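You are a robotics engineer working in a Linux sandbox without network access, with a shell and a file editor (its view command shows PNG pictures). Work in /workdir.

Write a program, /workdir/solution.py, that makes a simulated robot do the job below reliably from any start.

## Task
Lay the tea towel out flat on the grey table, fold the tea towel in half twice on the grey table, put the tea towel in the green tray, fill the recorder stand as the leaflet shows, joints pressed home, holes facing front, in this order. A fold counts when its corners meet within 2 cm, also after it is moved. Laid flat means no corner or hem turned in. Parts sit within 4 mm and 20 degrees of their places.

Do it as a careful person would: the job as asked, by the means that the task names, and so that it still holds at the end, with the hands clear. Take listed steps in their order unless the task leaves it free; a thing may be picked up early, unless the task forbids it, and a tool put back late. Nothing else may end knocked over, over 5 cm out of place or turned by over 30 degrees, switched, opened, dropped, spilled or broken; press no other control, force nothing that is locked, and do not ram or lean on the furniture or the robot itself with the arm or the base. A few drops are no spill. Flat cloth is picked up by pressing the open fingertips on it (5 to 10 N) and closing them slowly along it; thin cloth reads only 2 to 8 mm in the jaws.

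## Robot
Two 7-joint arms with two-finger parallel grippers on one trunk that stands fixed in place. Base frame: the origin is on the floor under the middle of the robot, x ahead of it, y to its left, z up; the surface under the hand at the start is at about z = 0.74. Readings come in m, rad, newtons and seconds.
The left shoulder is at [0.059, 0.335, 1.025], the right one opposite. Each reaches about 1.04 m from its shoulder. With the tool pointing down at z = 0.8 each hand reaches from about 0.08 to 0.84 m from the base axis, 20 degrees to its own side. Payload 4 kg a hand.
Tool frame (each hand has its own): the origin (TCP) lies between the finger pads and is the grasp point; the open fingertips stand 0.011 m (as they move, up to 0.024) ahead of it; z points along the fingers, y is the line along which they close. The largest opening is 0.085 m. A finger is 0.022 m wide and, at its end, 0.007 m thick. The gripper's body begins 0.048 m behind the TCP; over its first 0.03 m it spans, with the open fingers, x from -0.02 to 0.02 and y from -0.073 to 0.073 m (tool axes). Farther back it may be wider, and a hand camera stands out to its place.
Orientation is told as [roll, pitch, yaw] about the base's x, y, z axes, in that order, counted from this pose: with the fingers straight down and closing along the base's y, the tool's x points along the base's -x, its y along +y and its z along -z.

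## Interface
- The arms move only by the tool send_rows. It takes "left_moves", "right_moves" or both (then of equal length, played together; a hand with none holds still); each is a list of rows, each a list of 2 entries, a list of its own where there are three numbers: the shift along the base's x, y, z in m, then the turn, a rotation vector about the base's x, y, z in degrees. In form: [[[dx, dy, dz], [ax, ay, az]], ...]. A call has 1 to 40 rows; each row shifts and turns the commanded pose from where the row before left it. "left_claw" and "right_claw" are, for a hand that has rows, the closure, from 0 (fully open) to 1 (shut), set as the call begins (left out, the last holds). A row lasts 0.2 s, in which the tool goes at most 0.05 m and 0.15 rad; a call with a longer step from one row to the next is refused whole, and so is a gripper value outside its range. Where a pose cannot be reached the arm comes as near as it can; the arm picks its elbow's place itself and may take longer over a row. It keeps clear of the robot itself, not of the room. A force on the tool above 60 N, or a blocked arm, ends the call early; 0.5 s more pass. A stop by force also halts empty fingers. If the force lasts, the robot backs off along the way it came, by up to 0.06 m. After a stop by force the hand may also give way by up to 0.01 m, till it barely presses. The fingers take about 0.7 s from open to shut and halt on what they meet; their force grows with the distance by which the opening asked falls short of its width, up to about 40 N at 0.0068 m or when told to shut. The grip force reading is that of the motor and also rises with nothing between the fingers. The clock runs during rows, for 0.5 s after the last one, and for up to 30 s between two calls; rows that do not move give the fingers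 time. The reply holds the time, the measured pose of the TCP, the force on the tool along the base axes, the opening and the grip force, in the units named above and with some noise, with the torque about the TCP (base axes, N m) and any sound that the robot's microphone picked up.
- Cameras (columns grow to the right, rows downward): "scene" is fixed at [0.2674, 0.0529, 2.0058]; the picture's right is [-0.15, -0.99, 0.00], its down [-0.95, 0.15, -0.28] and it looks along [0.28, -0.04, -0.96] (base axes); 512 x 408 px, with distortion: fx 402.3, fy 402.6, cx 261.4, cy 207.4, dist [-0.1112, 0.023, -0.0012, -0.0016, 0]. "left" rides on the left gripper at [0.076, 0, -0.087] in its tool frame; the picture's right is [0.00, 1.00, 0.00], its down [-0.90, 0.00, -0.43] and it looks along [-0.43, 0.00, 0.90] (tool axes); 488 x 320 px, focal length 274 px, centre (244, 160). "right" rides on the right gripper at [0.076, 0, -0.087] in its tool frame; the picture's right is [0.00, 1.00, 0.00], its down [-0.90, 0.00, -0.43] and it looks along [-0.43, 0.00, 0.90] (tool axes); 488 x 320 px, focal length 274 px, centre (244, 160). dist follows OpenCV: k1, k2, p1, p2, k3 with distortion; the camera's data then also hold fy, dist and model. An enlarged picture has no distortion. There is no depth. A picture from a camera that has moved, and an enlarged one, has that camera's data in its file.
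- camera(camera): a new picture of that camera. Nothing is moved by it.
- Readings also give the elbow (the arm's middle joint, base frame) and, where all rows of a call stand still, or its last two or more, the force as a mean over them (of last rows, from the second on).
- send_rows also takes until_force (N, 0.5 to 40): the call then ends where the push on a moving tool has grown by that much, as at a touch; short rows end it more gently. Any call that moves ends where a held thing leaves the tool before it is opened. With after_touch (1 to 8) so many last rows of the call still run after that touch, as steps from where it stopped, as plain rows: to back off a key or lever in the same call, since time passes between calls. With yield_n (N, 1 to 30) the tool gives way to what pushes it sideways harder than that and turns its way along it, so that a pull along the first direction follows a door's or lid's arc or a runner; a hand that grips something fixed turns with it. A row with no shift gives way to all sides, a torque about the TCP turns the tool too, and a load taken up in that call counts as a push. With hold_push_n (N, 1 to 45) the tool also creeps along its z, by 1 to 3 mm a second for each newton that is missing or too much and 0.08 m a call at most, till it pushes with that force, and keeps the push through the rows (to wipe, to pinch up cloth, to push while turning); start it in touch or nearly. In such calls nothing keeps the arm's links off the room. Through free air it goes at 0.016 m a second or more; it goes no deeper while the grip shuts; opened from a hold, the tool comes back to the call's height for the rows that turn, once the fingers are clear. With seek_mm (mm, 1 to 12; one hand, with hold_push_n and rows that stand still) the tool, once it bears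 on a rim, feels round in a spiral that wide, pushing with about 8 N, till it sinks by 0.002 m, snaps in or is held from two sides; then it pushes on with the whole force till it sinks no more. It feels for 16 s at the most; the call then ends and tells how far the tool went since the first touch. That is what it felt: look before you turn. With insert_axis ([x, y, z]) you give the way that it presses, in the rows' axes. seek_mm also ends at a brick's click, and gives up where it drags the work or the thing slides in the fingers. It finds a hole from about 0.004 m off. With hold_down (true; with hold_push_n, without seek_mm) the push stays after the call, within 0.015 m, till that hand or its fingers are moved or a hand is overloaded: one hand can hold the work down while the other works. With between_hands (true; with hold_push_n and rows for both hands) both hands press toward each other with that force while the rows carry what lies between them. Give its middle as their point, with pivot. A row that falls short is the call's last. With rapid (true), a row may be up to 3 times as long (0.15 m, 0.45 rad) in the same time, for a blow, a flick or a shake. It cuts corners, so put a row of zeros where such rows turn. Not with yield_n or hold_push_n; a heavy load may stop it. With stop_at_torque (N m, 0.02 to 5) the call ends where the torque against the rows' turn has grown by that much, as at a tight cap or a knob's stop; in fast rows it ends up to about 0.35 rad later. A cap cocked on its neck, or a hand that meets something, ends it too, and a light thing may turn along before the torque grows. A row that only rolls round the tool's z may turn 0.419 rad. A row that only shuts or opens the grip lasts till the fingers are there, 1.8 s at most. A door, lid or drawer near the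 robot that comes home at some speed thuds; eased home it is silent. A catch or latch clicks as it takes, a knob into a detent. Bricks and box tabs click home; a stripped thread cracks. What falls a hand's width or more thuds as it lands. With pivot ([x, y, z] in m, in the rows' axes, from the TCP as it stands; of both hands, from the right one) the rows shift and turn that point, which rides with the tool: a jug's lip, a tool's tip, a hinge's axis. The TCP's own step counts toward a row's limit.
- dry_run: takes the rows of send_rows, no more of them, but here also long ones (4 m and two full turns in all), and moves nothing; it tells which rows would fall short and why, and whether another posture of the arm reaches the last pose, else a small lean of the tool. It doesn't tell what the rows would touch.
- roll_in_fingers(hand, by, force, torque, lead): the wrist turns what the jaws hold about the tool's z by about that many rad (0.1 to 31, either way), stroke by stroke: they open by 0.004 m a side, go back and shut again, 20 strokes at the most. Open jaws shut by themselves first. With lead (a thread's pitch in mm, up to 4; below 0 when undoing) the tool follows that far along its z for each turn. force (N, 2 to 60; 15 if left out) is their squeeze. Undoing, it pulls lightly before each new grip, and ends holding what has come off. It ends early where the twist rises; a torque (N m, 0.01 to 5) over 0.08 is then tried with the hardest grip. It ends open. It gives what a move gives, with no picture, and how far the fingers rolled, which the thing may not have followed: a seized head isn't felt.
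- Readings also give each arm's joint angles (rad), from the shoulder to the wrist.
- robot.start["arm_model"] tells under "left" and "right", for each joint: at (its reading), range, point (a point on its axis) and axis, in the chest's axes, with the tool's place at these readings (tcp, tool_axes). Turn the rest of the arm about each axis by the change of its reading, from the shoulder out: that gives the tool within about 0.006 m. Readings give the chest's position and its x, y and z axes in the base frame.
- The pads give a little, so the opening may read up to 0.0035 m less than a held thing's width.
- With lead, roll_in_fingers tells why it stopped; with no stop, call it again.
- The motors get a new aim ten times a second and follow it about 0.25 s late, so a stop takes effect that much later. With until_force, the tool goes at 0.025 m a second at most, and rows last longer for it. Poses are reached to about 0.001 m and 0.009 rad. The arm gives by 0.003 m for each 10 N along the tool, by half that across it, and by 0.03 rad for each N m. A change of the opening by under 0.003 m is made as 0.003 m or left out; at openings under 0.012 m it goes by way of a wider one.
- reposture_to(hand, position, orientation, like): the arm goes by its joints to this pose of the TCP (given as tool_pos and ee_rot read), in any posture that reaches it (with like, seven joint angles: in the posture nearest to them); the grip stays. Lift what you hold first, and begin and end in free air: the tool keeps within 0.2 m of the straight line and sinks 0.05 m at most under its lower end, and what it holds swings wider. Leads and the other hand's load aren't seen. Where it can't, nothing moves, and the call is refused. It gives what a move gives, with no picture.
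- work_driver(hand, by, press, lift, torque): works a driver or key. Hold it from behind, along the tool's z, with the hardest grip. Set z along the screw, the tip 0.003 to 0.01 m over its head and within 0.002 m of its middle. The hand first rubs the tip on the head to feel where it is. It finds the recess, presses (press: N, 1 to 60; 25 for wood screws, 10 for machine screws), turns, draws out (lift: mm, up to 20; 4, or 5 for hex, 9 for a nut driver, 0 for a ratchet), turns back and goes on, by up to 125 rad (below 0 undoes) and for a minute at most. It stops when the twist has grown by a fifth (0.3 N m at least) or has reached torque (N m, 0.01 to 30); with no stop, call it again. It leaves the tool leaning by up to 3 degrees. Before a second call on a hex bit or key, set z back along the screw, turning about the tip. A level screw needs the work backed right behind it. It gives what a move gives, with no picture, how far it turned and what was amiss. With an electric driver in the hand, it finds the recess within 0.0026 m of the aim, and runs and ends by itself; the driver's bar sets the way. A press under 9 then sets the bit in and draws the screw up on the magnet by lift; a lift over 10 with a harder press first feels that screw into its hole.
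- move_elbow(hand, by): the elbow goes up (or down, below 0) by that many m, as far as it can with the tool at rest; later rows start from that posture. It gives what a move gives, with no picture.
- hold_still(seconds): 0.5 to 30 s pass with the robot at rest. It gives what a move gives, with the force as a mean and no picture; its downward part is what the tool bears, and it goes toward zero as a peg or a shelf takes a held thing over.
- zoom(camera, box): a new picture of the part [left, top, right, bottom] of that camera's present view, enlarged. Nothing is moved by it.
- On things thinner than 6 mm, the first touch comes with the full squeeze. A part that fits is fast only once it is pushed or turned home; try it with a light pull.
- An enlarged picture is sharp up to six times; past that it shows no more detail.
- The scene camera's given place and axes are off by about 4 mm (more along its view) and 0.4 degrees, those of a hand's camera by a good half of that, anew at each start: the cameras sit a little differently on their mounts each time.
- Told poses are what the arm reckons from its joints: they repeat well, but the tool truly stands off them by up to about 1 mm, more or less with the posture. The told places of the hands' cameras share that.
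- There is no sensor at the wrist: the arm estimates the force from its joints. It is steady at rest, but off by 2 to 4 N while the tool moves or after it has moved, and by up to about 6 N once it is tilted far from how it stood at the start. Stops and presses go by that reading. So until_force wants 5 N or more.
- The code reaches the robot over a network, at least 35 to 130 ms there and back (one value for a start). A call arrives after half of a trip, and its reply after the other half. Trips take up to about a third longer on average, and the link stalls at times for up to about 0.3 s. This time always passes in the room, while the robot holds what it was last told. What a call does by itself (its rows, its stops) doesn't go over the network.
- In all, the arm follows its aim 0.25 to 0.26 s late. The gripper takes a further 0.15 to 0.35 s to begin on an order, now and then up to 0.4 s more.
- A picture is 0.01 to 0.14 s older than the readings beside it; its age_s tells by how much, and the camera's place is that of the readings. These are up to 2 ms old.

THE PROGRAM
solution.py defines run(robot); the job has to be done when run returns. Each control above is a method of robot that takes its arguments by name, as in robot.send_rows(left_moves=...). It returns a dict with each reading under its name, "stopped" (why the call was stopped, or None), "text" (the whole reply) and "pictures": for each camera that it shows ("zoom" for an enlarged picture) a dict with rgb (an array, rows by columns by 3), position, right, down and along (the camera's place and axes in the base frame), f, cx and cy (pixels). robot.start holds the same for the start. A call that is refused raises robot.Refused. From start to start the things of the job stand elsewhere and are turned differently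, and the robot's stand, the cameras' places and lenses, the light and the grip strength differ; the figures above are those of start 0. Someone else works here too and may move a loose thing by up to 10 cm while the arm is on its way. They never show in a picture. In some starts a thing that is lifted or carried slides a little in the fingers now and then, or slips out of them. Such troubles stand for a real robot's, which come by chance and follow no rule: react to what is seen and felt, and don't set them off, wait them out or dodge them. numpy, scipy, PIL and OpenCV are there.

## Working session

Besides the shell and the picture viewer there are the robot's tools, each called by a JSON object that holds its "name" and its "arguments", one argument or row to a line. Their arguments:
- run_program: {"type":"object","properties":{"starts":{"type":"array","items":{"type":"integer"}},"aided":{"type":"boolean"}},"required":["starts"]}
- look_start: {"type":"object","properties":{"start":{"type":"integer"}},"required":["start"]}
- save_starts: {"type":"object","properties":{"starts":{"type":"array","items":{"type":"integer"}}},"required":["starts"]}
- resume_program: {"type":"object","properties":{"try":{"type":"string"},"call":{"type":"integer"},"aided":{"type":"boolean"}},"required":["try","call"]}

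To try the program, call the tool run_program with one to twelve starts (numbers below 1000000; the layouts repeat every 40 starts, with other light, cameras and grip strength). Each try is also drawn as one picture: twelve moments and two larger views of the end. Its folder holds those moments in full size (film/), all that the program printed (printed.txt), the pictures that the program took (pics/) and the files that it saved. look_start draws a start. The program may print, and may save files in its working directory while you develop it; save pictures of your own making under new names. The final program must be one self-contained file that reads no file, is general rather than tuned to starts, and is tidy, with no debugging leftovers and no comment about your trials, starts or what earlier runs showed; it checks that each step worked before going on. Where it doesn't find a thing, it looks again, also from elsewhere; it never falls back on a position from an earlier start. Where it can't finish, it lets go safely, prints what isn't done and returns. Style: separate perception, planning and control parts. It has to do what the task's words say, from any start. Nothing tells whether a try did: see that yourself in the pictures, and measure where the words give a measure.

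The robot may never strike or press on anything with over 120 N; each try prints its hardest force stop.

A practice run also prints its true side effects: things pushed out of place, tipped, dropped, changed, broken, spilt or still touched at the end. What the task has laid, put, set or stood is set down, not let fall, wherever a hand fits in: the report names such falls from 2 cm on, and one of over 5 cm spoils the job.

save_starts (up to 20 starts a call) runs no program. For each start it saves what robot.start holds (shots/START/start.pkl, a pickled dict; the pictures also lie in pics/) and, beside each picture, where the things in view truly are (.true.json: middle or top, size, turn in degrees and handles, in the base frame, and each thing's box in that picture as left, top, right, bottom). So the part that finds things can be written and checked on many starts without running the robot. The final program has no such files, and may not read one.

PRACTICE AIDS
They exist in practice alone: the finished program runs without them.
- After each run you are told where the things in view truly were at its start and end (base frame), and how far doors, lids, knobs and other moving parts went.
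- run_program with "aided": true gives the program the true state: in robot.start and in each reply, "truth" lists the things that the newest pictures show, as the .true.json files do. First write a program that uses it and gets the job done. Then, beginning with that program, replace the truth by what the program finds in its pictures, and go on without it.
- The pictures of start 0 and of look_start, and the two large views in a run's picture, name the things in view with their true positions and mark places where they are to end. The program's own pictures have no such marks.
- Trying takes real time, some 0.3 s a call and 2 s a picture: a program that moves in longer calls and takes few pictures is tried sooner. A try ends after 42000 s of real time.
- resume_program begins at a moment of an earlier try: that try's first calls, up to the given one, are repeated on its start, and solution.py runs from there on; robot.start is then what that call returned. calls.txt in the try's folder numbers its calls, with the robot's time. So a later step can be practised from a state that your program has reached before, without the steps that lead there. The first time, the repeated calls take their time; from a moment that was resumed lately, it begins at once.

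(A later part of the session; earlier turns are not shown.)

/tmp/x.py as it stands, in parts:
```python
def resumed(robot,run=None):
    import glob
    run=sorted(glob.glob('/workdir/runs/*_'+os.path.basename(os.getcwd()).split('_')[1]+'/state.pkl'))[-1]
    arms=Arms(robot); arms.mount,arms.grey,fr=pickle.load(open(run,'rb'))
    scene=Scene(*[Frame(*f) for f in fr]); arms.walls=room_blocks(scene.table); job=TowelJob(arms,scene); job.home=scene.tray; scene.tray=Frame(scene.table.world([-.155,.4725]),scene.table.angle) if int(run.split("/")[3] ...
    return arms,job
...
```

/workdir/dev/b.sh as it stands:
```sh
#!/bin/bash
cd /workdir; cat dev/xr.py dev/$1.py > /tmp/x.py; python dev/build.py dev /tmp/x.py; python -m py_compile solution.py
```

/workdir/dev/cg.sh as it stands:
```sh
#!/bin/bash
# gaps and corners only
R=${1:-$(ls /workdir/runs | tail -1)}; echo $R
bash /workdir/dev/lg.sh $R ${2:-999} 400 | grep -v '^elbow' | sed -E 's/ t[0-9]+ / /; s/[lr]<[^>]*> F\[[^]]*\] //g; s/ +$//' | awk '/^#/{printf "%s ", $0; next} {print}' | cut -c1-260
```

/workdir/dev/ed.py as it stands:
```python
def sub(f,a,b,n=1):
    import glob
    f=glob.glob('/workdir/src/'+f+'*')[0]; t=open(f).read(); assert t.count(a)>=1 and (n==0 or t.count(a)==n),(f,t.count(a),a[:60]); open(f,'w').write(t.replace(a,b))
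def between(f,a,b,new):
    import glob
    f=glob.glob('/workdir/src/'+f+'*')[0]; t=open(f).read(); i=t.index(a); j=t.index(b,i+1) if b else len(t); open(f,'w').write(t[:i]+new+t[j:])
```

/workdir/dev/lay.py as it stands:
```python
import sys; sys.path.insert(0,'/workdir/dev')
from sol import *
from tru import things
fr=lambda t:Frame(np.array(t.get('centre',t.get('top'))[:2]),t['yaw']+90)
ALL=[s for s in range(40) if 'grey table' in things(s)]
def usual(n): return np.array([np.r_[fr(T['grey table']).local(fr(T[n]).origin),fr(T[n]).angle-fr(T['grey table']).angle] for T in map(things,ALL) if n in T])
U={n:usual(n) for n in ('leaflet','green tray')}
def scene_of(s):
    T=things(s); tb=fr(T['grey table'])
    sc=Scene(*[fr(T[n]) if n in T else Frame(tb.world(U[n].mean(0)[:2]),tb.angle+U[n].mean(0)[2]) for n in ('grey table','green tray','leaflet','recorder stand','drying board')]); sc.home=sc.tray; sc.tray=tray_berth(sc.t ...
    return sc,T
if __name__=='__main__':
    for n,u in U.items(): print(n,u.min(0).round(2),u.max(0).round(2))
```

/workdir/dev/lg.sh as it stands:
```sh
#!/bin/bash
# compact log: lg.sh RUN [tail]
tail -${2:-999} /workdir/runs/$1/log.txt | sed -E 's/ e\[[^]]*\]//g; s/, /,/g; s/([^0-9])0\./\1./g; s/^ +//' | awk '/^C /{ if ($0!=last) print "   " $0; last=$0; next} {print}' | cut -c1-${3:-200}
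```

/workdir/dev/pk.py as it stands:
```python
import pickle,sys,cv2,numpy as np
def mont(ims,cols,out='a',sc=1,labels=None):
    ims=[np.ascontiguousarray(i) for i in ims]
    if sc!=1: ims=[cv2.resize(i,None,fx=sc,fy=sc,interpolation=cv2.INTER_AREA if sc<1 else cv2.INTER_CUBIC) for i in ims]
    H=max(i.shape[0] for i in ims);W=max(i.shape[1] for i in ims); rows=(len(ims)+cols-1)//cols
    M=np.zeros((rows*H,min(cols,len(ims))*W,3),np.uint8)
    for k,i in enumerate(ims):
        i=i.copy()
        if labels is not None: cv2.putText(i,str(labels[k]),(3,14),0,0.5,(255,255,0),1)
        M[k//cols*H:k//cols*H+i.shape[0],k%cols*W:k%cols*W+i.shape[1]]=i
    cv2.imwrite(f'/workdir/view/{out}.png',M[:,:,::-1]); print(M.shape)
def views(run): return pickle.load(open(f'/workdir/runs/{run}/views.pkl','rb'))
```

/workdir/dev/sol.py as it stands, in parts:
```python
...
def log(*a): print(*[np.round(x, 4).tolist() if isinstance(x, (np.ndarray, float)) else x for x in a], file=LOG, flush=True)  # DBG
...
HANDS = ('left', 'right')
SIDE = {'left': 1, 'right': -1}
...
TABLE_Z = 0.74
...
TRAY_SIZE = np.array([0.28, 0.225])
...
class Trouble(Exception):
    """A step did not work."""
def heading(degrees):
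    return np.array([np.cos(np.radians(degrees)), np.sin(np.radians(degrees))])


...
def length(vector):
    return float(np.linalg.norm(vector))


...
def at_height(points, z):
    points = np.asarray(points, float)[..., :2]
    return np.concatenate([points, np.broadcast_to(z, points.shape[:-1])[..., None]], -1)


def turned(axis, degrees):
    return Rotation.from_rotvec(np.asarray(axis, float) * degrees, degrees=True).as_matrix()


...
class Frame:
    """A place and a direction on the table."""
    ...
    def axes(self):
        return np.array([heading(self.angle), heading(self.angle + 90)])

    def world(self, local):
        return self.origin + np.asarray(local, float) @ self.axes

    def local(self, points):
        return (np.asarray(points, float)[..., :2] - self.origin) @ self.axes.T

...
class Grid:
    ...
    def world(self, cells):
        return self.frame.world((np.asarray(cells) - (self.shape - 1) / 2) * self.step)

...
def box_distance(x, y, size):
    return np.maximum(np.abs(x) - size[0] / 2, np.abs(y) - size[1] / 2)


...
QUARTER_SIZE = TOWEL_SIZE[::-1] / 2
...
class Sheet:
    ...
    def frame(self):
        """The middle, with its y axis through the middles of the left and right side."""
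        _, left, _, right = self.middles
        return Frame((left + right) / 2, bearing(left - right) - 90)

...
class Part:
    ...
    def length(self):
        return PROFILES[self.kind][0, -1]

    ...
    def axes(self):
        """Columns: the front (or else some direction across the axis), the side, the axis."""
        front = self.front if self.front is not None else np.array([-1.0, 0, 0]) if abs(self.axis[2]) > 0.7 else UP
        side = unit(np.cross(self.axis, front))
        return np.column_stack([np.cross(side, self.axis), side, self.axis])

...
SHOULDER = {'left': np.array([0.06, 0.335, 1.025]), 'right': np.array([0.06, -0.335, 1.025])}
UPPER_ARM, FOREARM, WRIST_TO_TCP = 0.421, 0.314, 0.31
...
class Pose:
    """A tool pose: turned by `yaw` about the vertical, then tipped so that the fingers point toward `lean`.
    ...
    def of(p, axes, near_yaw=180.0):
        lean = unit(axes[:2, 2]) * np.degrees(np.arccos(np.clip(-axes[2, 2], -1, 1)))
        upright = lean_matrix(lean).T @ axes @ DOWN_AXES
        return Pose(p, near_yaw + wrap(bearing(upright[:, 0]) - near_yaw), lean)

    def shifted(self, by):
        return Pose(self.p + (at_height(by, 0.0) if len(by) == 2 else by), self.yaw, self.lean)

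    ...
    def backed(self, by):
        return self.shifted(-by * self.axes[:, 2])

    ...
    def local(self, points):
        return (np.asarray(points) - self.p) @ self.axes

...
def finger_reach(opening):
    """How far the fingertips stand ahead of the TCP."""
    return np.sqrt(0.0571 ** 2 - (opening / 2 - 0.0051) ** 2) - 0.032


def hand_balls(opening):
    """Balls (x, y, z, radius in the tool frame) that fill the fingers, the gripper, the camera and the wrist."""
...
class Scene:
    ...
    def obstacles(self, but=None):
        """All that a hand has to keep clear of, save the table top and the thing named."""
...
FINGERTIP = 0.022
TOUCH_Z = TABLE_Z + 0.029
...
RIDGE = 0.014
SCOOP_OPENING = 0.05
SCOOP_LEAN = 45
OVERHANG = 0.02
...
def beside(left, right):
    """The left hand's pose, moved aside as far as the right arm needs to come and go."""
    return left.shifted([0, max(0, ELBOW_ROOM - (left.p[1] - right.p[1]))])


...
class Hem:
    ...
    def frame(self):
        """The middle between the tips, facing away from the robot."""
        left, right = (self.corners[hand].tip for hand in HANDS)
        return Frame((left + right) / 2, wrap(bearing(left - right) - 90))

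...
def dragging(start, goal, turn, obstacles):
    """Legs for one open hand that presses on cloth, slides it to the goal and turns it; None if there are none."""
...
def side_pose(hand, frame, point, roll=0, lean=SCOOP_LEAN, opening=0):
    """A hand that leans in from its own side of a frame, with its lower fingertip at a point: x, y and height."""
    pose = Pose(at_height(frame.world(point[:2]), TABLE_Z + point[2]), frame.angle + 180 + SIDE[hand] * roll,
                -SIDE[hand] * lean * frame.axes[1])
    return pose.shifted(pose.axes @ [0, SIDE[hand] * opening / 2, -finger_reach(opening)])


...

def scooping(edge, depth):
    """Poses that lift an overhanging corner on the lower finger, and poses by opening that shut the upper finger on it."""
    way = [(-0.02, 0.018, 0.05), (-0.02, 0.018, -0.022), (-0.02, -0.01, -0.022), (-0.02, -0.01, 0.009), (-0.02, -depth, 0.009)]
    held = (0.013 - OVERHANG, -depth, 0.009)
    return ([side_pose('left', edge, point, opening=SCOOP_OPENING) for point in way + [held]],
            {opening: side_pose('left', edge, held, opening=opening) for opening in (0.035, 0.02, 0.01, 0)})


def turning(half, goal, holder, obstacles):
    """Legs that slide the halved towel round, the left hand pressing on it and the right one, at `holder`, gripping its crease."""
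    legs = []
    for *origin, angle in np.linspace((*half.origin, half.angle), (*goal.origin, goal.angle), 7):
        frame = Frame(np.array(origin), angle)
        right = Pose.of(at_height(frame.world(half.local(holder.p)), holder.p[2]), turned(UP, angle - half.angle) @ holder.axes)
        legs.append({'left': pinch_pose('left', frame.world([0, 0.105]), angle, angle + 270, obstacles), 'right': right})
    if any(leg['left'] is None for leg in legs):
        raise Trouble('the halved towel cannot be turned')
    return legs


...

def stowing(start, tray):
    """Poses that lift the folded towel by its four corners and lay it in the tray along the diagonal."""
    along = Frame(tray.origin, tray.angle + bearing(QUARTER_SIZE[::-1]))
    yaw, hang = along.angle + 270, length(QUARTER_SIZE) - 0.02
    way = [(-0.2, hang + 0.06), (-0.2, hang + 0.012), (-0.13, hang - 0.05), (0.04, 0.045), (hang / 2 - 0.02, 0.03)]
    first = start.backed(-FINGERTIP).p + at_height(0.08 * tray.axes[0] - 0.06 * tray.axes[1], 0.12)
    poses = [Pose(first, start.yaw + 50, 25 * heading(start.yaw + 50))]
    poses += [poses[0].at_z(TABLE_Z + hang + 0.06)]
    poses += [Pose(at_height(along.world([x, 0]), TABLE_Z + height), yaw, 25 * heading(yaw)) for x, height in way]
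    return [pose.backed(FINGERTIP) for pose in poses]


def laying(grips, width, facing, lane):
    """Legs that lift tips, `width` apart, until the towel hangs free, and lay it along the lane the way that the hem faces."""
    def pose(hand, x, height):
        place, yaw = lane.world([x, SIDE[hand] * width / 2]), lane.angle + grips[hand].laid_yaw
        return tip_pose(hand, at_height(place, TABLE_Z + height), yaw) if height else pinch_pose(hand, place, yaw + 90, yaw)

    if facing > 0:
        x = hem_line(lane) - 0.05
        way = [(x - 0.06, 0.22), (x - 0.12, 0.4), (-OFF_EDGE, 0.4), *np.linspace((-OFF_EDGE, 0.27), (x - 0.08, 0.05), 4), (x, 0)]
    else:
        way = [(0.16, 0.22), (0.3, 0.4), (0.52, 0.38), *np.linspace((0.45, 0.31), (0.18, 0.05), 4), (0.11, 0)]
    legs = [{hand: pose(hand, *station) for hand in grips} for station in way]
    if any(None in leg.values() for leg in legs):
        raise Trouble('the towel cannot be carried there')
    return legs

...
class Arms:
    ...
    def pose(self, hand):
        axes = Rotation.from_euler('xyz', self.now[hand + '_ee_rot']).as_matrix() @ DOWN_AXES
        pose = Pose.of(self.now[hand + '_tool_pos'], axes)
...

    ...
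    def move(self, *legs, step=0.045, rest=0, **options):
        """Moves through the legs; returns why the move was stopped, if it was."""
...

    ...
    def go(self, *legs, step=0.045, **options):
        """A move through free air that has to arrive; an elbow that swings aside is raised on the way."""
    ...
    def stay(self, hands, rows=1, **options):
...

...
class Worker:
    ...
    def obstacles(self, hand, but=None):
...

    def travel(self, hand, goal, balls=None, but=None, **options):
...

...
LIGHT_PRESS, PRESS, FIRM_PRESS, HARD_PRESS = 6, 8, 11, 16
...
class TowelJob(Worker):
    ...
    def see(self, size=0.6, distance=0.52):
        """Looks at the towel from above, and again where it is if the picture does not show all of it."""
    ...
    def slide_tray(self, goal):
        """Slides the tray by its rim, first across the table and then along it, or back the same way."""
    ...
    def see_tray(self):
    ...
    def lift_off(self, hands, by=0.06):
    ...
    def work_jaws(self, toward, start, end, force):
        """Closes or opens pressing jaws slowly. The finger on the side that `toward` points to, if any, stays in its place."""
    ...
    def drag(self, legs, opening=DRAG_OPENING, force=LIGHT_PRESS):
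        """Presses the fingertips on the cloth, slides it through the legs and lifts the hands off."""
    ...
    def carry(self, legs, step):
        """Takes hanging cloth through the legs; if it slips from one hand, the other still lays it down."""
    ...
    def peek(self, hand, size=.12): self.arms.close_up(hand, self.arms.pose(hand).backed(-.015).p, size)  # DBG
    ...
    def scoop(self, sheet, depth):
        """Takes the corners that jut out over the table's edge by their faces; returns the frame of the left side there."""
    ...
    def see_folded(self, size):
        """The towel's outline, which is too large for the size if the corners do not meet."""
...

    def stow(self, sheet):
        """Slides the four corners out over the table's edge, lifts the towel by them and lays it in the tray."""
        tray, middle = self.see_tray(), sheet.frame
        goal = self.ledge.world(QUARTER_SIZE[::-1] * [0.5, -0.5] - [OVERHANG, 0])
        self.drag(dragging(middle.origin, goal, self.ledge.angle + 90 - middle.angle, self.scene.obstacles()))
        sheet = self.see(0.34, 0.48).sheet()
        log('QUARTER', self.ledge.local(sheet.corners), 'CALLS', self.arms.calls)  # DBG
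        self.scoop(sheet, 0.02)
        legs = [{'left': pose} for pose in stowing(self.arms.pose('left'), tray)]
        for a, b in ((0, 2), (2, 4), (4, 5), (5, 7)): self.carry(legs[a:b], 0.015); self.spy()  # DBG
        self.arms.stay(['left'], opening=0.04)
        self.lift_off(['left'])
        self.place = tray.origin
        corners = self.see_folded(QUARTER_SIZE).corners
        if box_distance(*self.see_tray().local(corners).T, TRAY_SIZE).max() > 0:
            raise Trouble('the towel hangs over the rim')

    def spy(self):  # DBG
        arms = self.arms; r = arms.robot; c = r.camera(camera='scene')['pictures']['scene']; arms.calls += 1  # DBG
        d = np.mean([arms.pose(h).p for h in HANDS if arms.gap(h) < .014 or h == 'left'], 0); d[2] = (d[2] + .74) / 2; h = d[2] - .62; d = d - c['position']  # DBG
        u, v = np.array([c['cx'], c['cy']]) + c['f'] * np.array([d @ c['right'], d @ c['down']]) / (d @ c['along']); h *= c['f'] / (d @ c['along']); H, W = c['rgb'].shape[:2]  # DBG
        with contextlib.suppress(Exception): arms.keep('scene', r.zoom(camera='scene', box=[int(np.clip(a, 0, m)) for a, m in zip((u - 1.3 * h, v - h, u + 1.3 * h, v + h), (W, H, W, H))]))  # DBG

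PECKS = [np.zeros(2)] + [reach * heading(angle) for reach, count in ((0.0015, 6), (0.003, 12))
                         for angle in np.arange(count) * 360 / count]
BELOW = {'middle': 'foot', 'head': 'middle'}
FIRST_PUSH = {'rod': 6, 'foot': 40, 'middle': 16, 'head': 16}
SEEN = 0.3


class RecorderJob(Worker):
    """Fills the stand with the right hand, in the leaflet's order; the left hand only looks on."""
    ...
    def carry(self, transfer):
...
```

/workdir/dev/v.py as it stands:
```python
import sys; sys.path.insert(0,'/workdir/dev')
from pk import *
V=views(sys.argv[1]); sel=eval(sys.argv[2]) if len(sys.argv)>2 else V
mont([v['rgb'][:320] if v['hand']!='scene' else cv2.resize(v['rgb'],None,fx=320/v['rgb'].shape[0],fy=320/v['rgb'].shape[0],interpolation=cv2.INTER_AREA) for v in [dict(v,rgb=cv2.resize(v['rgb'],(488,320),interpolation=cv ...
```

View /workdir/view/a.png

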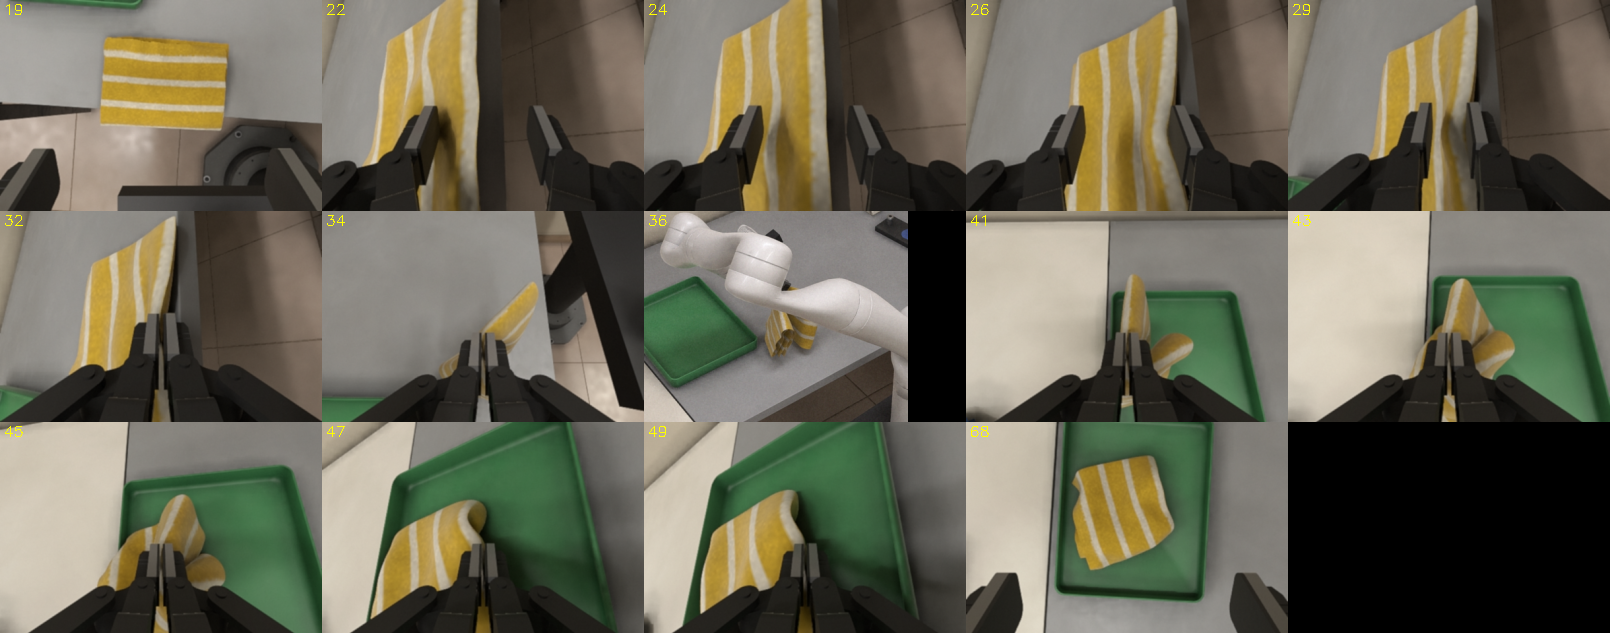

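```bash
cd /workdir
cat dev/t14.py | head -40
python - <<'E'
import sys; sys.path.insert(0,'/workdir/dev')
from ed import *
between('60','def scooping','def turning','''def scooping(edge, depth):
    """Poses that lift an overhanging corner on the lower finger, and poses by opening that shut the upper finger on it."""
    under, low = -0.002 - 0.66 * depth, -0.016 - 0.5 * depth
    way = [(-0.02, 0.018, 0.05), (-0.02, 0.018, low), (-0.02, under, low), (-0.02, under, 0.009), (-0.02, -depth, 0.009)]
    held = (0.013 - OVERHANG, -depth, 0.009)
    return ([side_pose('left', edge, point, opening=SCOOP_OPENING) for point in way + [held]],
            {opening: side_pose('left', edge, held, opening=opening) for opening in (0.038, 0.022, 0.01, 0)})


''')
between('60','def stowing','def laying','''def pitched(hand, pose, axis):
    """The pose, tipped about a level axis through its fingertips no more than the arm needs."""
    for pitch in range(0, 70, 2):
        option = Pose.of(pose.backed(-FINGERTIP).p, turned(at_height(axis, 0.0), -pitch) @ pose.axes, pose.yaw).backed(FINGERTIP)
        if length(option.backed(WRIST_TO_TCP).p - SHOULDER[hand]) < 0.7:
            return option
    raise Trouble('the tray is out of reach')


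def stowing(edge, tips, shift):
    """Legs that lift the folded towel by its hems, held at `tips`, till it hangs, and lay it down again `shift` away."""
    way = [(0, 0.02, 0.05, 25), (0, 0.09, 0.14, 60), (0, 0.16, 0.19, 80), (0, 0.18, 0.245, 80), (1, 0.2, 0.245, 80),
           (1, 0.205, 0.195, 80), (1, 0.15, 0.165, 70), (1, 0.03, 0.06, 30), (1, 0, 0.025, 0)]
    legs = []
    for part, ahead, height, roll in way:
        left, right = (tips[hand] + part * shift + [ahead, 0] for hand in HANDS)
        behind = (right[0] - left[0]) * heading(-roll)
        poses = {'left': side_pose('left', edge, (*left, height), roll, 33),
                 'right': Pose(at_height(edge.world([left[0] + behind[0], right[1] + 0.004]), TABLE_Z + height + behind[1]),
                               edge.angle + 90).backed(FINGERTIP)}
        legs.append({hand: pitched(hand, pose, edge.axes[1]) for hand, pose in poses.items()})
    return legs


''')
sub('60','SCOOP_OPENING = 0.05','SCOOP_OPENING = 0.055')
between('80','    def stow(','    def spy(','''    def stow(self, sheet):
        """Slides the hems out over the table's edge and the tray in behind, lifts the towel by its hems and lays it in."""
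        goal = self.ledge.world(QUARTER_SIZE[::-1] * [0.5, -0.5] - [OVERHANG, 0])
        self.drag(dragging(sheet.frame.origin, goal, self.ledge.angle + 90 - sheet.frame.angle, self.scene.obstacles()))
        self.slide_tray(Frame(goal + 0.255 * self.ledge.axes[0], self.ledge.angle))
        sheet = self.see(0.34, 0.48).sheet()
        log('QUARTER', self.ledge.local(sheet.corners), 'CALLS', self.arms.calls)  # DBG
        self.lift_in(sheet)

    def lift_in(self, sheet):
        ledge, tray, opening = self.ledge, self.scene.tray, 0.036
        crease = Pose(at_height(ledge.world([0.006 - opening / 2, ledge.local(sheet.corners[2])[1] + 0.016]), TOUCH_Z), ledge.angle + 90)
        self.travel('left', beside(self.arms.pose('left'), crease))
        self.travel('right', crease.shifted([0, -0.05, 0.06]), hand_balls(opening), opening=opening)
        self.scoop(sheet, 0.024)
        self.arms.go({'right': crease.backed(0.04)}, {'right': crease.backed(0.005)}, step=0.015)
        self.arms.stay(['right'], 3, hold_push_n=PRESS); self.peek('right')  # DBG
        self.work_jaws({'right': ledge.axes[0]}, opening, 0, PRESS); self.peek('right')  # DBG
        tips = {hand: ledge.local(self.arms.pose(hand).backed(-finger_reach(0)).p) for hand in HANDS}
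        legs = stowing(ledge, tips, ledge.local(tray.origin) - ledge.local(sheet.frame.origin))
        for a, b in ((0, 2), (2, 5), (5, 7), (7, 9)): self.carry(legs[a:b], 0.015); self.spy(); self.peek('left', .25)  # DBG
        self.peek('right', .2)  # DBG
        parted = {hand: pose.shifted(-0.008 * SIDE[hand] * pose.axes[:, 1]) for hand, pose in legs[-1].items()}
        self.arms.move(parted, opening=0.025, rest=2)
        self.lift_off(HANDS, 0.08)
        self.place = tray.origin
        corners = self.see_folded(QUARTER_SIZE).corners
        if box_distance(*self.see_tray().local(corners).T, TRAY_SIZE).max() > 0:
            raise Trouble('the towel hangs over the rim')

''')
E
cat > dev/x4.py <<'E'

def test(robot):
    arms,job=resumed(robot); arms.watch=1; job.place=np.array([.49,.18])
    job.stow(job.see_folded(QUARTER_SIZE))
E
bash dev/b.sh x4
```

```text
from lay import *
st=pickle.load(open('/workdir/shots/0/start.pkl','rb'))
CH={h:Chain(st['arm_model'][h],st['chest position']) for h in HANDS}
def fk(h,q):
    c=CH[h]; P,A=c.joints(q); R=np.eye(3)
    for a,d in zip(c.axes,np.degrees(q-c.zero)): R=R@turned(a,d)
    return P,R@np.array(st['arm_model'][h]['tool_axes']).T
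def track(h,q,poses):
    out=[]
    for a,b in zip(poses,poses[1:]):
        for t in np.linspace(0,1,int(length(b.p-a.p)/.015+a.turn_to(b)/4)+2)[1:]:
            g=a.toward(b,t)
            for _ in range(2):
                P,R=fk(h,q); q=q+np.linalg.pinv(CH[h].jacobian(q),.01)@np.r_[g.p-P[7],Rotation.from_matrix(g.axes@R.T).as_rotvec()]
        out.append(q)
    return out
def side_pose0(hand,L,x,y,h,lean,psi,roll):
    s=SIDE[hand]
    return Pose(at_height(L.world([x,y]),TABLE_Z+h),L.angle+180+s*roll,lean*heading(L.angle-s*(90-psi))).backed(.024)
def home(h):
    q=np.array(st[h+'_joint angles']); P,R=fk(h,q); p=Pose.of(P[7],R,0 if h=='left' else 360)
    H=Pose([.45,.3*SIDE[h],1.05],180); q=track(h,q,[p,H])[-1]; return CH[h].untwisting(q)[-1],H
if __name__=='__main__':
  for h in HANDS: print(h,np.round(st['arm_model'][h]['range'],2).tolist(),home(h)[0].round(2))
  for s,c in ((25,.12),(13,.1),(9,.1),(0,0),(30,0),(35,.05)):
    sc,T=scene_of(s); L=towel_lane(sc); print(s,L,'wall',sc.table.world([-.32,-.6]).round(2))
    for h in HANDS:
        y=c+SIDE[h]*.083; q,H=home(h)
        way=[H,side_pose0(h,L,.1,y,.15,45,0,0),side_pose0(h,L,-.019,y,0,45,0,0),side_pose0(h,L,.12,y,.11,45,0,90),side_pose0(h,L,.257,y,.015,45,0,180)]
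        for q in track(h,q,way)[1:]:
            P=fk(h,q)[0]; print('   ',h[0],np.degrees(q).round().astype(int),'elbow',P[3].round(2),'span',round(length(P[5]-P[1]),2))
```

{"name": "resume_program", "arguments": {
  "try": "078_start9",
  "call": 158,
  "aided": true
}}

```text
start 9: the program ran to its end; ended at 443 s after 73 calls; force stops 0; side effects: none; picture: runs/086_start9/film.png
truly, at the start (base frame, m): tea towel middle [0.536, 0.098, 0.762], its own corners [[0.444, 0.037, 0.75], [0.486, 0.097, 0.741], [0.679, 0.073, 0.741], [0.475, 0.19, 0.741]], 24% lying open; grey table top [0.594, 0.045, 0.74], turned -94.0 degrees; towel tray top [0.505, 0.41, 0.744], turned -123.0 degrees; recorder stand middle [0.486, -0.129, 0.765], turned -83.0 degrees; cleaning rod middle [0.602, -0.411, 0.855], turned -91.0 degrees; cream foot joint middle [0.409, -0.345, 0.781], turned -91.0 degrees; red foot joint middle [0.352, -0.394, 0.781], turned 139.0 degrees; blue foot joint middle [0.345, -0.344, 0.781], turned -91.0 degrees; cream middle joint middle [0.471, -0.415, 0.835], turned -91.0 degrees; cream head joint middle [0.537, -0.348, 0.811], turned -91.0 degrees; red middle joint middle [0.535, -0.416, 0.835], turned -91.0 degrees; red head joint middle [0.473, -0.347, 0.811], turned -91.0 degrees; blue middle joint middle [0.601, -0.35, 0.835], turned -91.0 degrees; blue head joint middle [0.407, -0.413, 0.811], turned -91.0 degrees; drying board middle [0.472, -0.381, 0.759], turned -91.0 degrees; leaflet middle [0.762, -0.326, 0.873], turned -90.0 degrees
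truly, at the end (base frame, m): tea towel middle [0.623, 0.207, 0.75], its own corners [[0.542, 0.286, 0.75], [0.535, 0.286, 0.752], [0.536, 0.283, 0.753], [0.538, 0.285, 0.748]], 26% lying open; grey table top [0.594, 0.045, 0.74], turned -94.0 degrees; towel tray top [0.618, 0.197, 0.744], turned -94.0 degrees; recorder stand middle [0.486, -0.129, 0.765], turned -83.0 degrees; cleaning rod middle [0.602, -0.411, 0.855], turned -91.0 degrees; cream foot joint middle [0.409, -0.345, 0.781], turned -91.0 degrees; red foot joint middle [0.352, -0.394, 0.781], turned 139.0 degrees; blue foot joint middle [0.345, -0.344, 0.781], turned -91.0 degrees; cream middle joint middle [0.471, -0.415, 0.835], turned -91.0 degrees; cream head joint middle [0.537, -0.348, 0.811], turned -91.0 degrees; red middle joint middle [0.535, -0.416, 0.835], turned -91.0 degrees; red head joint middle [0.473, -0.347, 0.811], turned -91.0 degrees; blue middle joint middle [0.601, -0.35, 0.835], turned -91.0 degrees; blue head joint middle [0.407, -0.413, 0.811], turned -91.0 degrees; drying board middle [0.472, -0.381, 0.759], turned -91.0 degrees; green tray middle [0.618, 0.197, 0.755], turned -94.0 degrees
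```

```bash
cd /workdir && R=$(ls runs | tail -1); bash dev/cg.sh | tail -36; python dev/v.py $R 'V[3:]' 5 .66
```

```text
086_start9
#1 g.0853    C [[556,277,3],[556,279,4],[557,277,5],[558,279,1],.76]
SEE area .0282 sides [.1963,.1427,.1964,.1419] fault .0035 skew .001
TRUE open .26 top .76 03 12 01 23 02 13 [3,2,2,4,2,3]
#3 g.0659 #4 g.0659    C [[556,277,3],[556,280,4],[557,277,5],[558,279,1],.759]
#5 g.0668 6    C [[556,277,3],[556,279,4],[557,277,5],[558,279,1],.759]
#6 g.0668 6    C [[278,289,0],[275,288,3],[277,289,4],[276,291,-2],.757]
#7 g.0659    C [[277,289,0],[274,288,2],[275,288,4],[276,291,-4],.756]
#8 g.0853 #11 g.0853 tray Frame(origin=array([.47335996,.53409606]),angle=np.float64(-3.9378386899573554)) [.472,.533,.755]
#13 g.03 #14 g.03 10 #15 g.0027 #16 g.0027 #17 g.0199 #18 g.0199 #19 g.0853 tray None [.618,.197,.755]
#21 g.0853 tray Frame(origin=array([.61937624,.1992881 ]),angle=np.float64(-4.294853263103547)) [.618,.197,.755]
#23 g.0853 SEE area .0284 sides [.1413,.1962,.1433,.1995] fault .004 skew .0035
TRUE open .25 top .756 03 12 01 23 02 13 [4,2,3,8,4,7]
QUARTER [[.1801,-.0044],[-.016,-.0021],[-.0209,-.1453],[.1787,-.1457]] CALLS 24
#25 g.0853 #27 g.0853 #28 g.0359 #29 g.0552 #30 g.0552 #32 g.0552    C [[300,277,27],[302,271,39],[304,271,42],[298,277,24],.782]
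#34 g.0384    C [[300,278,27],[301,272,40],[302,271,43],[298,279,24],.783]
#35 g.0225    C [[299,278,28],[301,271,39],[302,270,41],[297,278,25],.781]
#36 g.0101    C [[298,282,23],[297,279,32],[300,279,33],[296,280,20],.773]
#37 g.0036    C [[308,283,18],[296,285,27],[300,284,28],[297,284,12],.77]
#39 g.0359 #40 g.0359 8 #42 g.0244 8    C [[308,283,18],[296,285,27],[300,285,28],[297,284,12],.77]
#43 g.0111 8    C [[308,283,18],[296,285,27],[299,284,28],[297,284,12],.77]
#44 g.0032 8    C [[305,285,18],[294,285,26],[298,285,28],[297,284,13],.77]
#46 g.0036 g.0021    C [[384,290,141],[382,285,153],[385,288,150],[378,286,140],.893]
#50 g.0032 g.0021    C [[635,277,241],[638,276,252],[642,278,249],[635,273,243],.992]
#53 g.0032 g.0021    C [[735,271,241],[738,270,252],[741,273,249],[735,267,243],.992]
#57 g.0032 g.0021    C [[690,274,163],[693,272,174],[696,275,171],[689,270,165],.914]
#61 g.0032 g.0021    C [[560,265,38],[554,264,45],[556,261,47],[549,269,26],.787]
#66 g.0252 g.0252    C [[553,281,26],[543,279,35],[541,277,36],[551,280,24],.776]
#67 g.0252 g.0252    C [[542,286,10],[535,286,12],[536,283,13],[538,285,8],.769]
#68 g.0252 #69 g.0252 #70 g.0853 SEE area .0291 sides [.1459,.1967,.1436,.2019] fault .0041 skew .0074
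TRUE open .26 top .769 03 12 01 23 02 13 [4,3,7,5,7,5]
#72 g.0853 tray Frame(origin=array([.61872902,.19736226]),angle=np.float64(-4.518441220203381)) [.618,.197,.755]
(844, 1610, 3)
```

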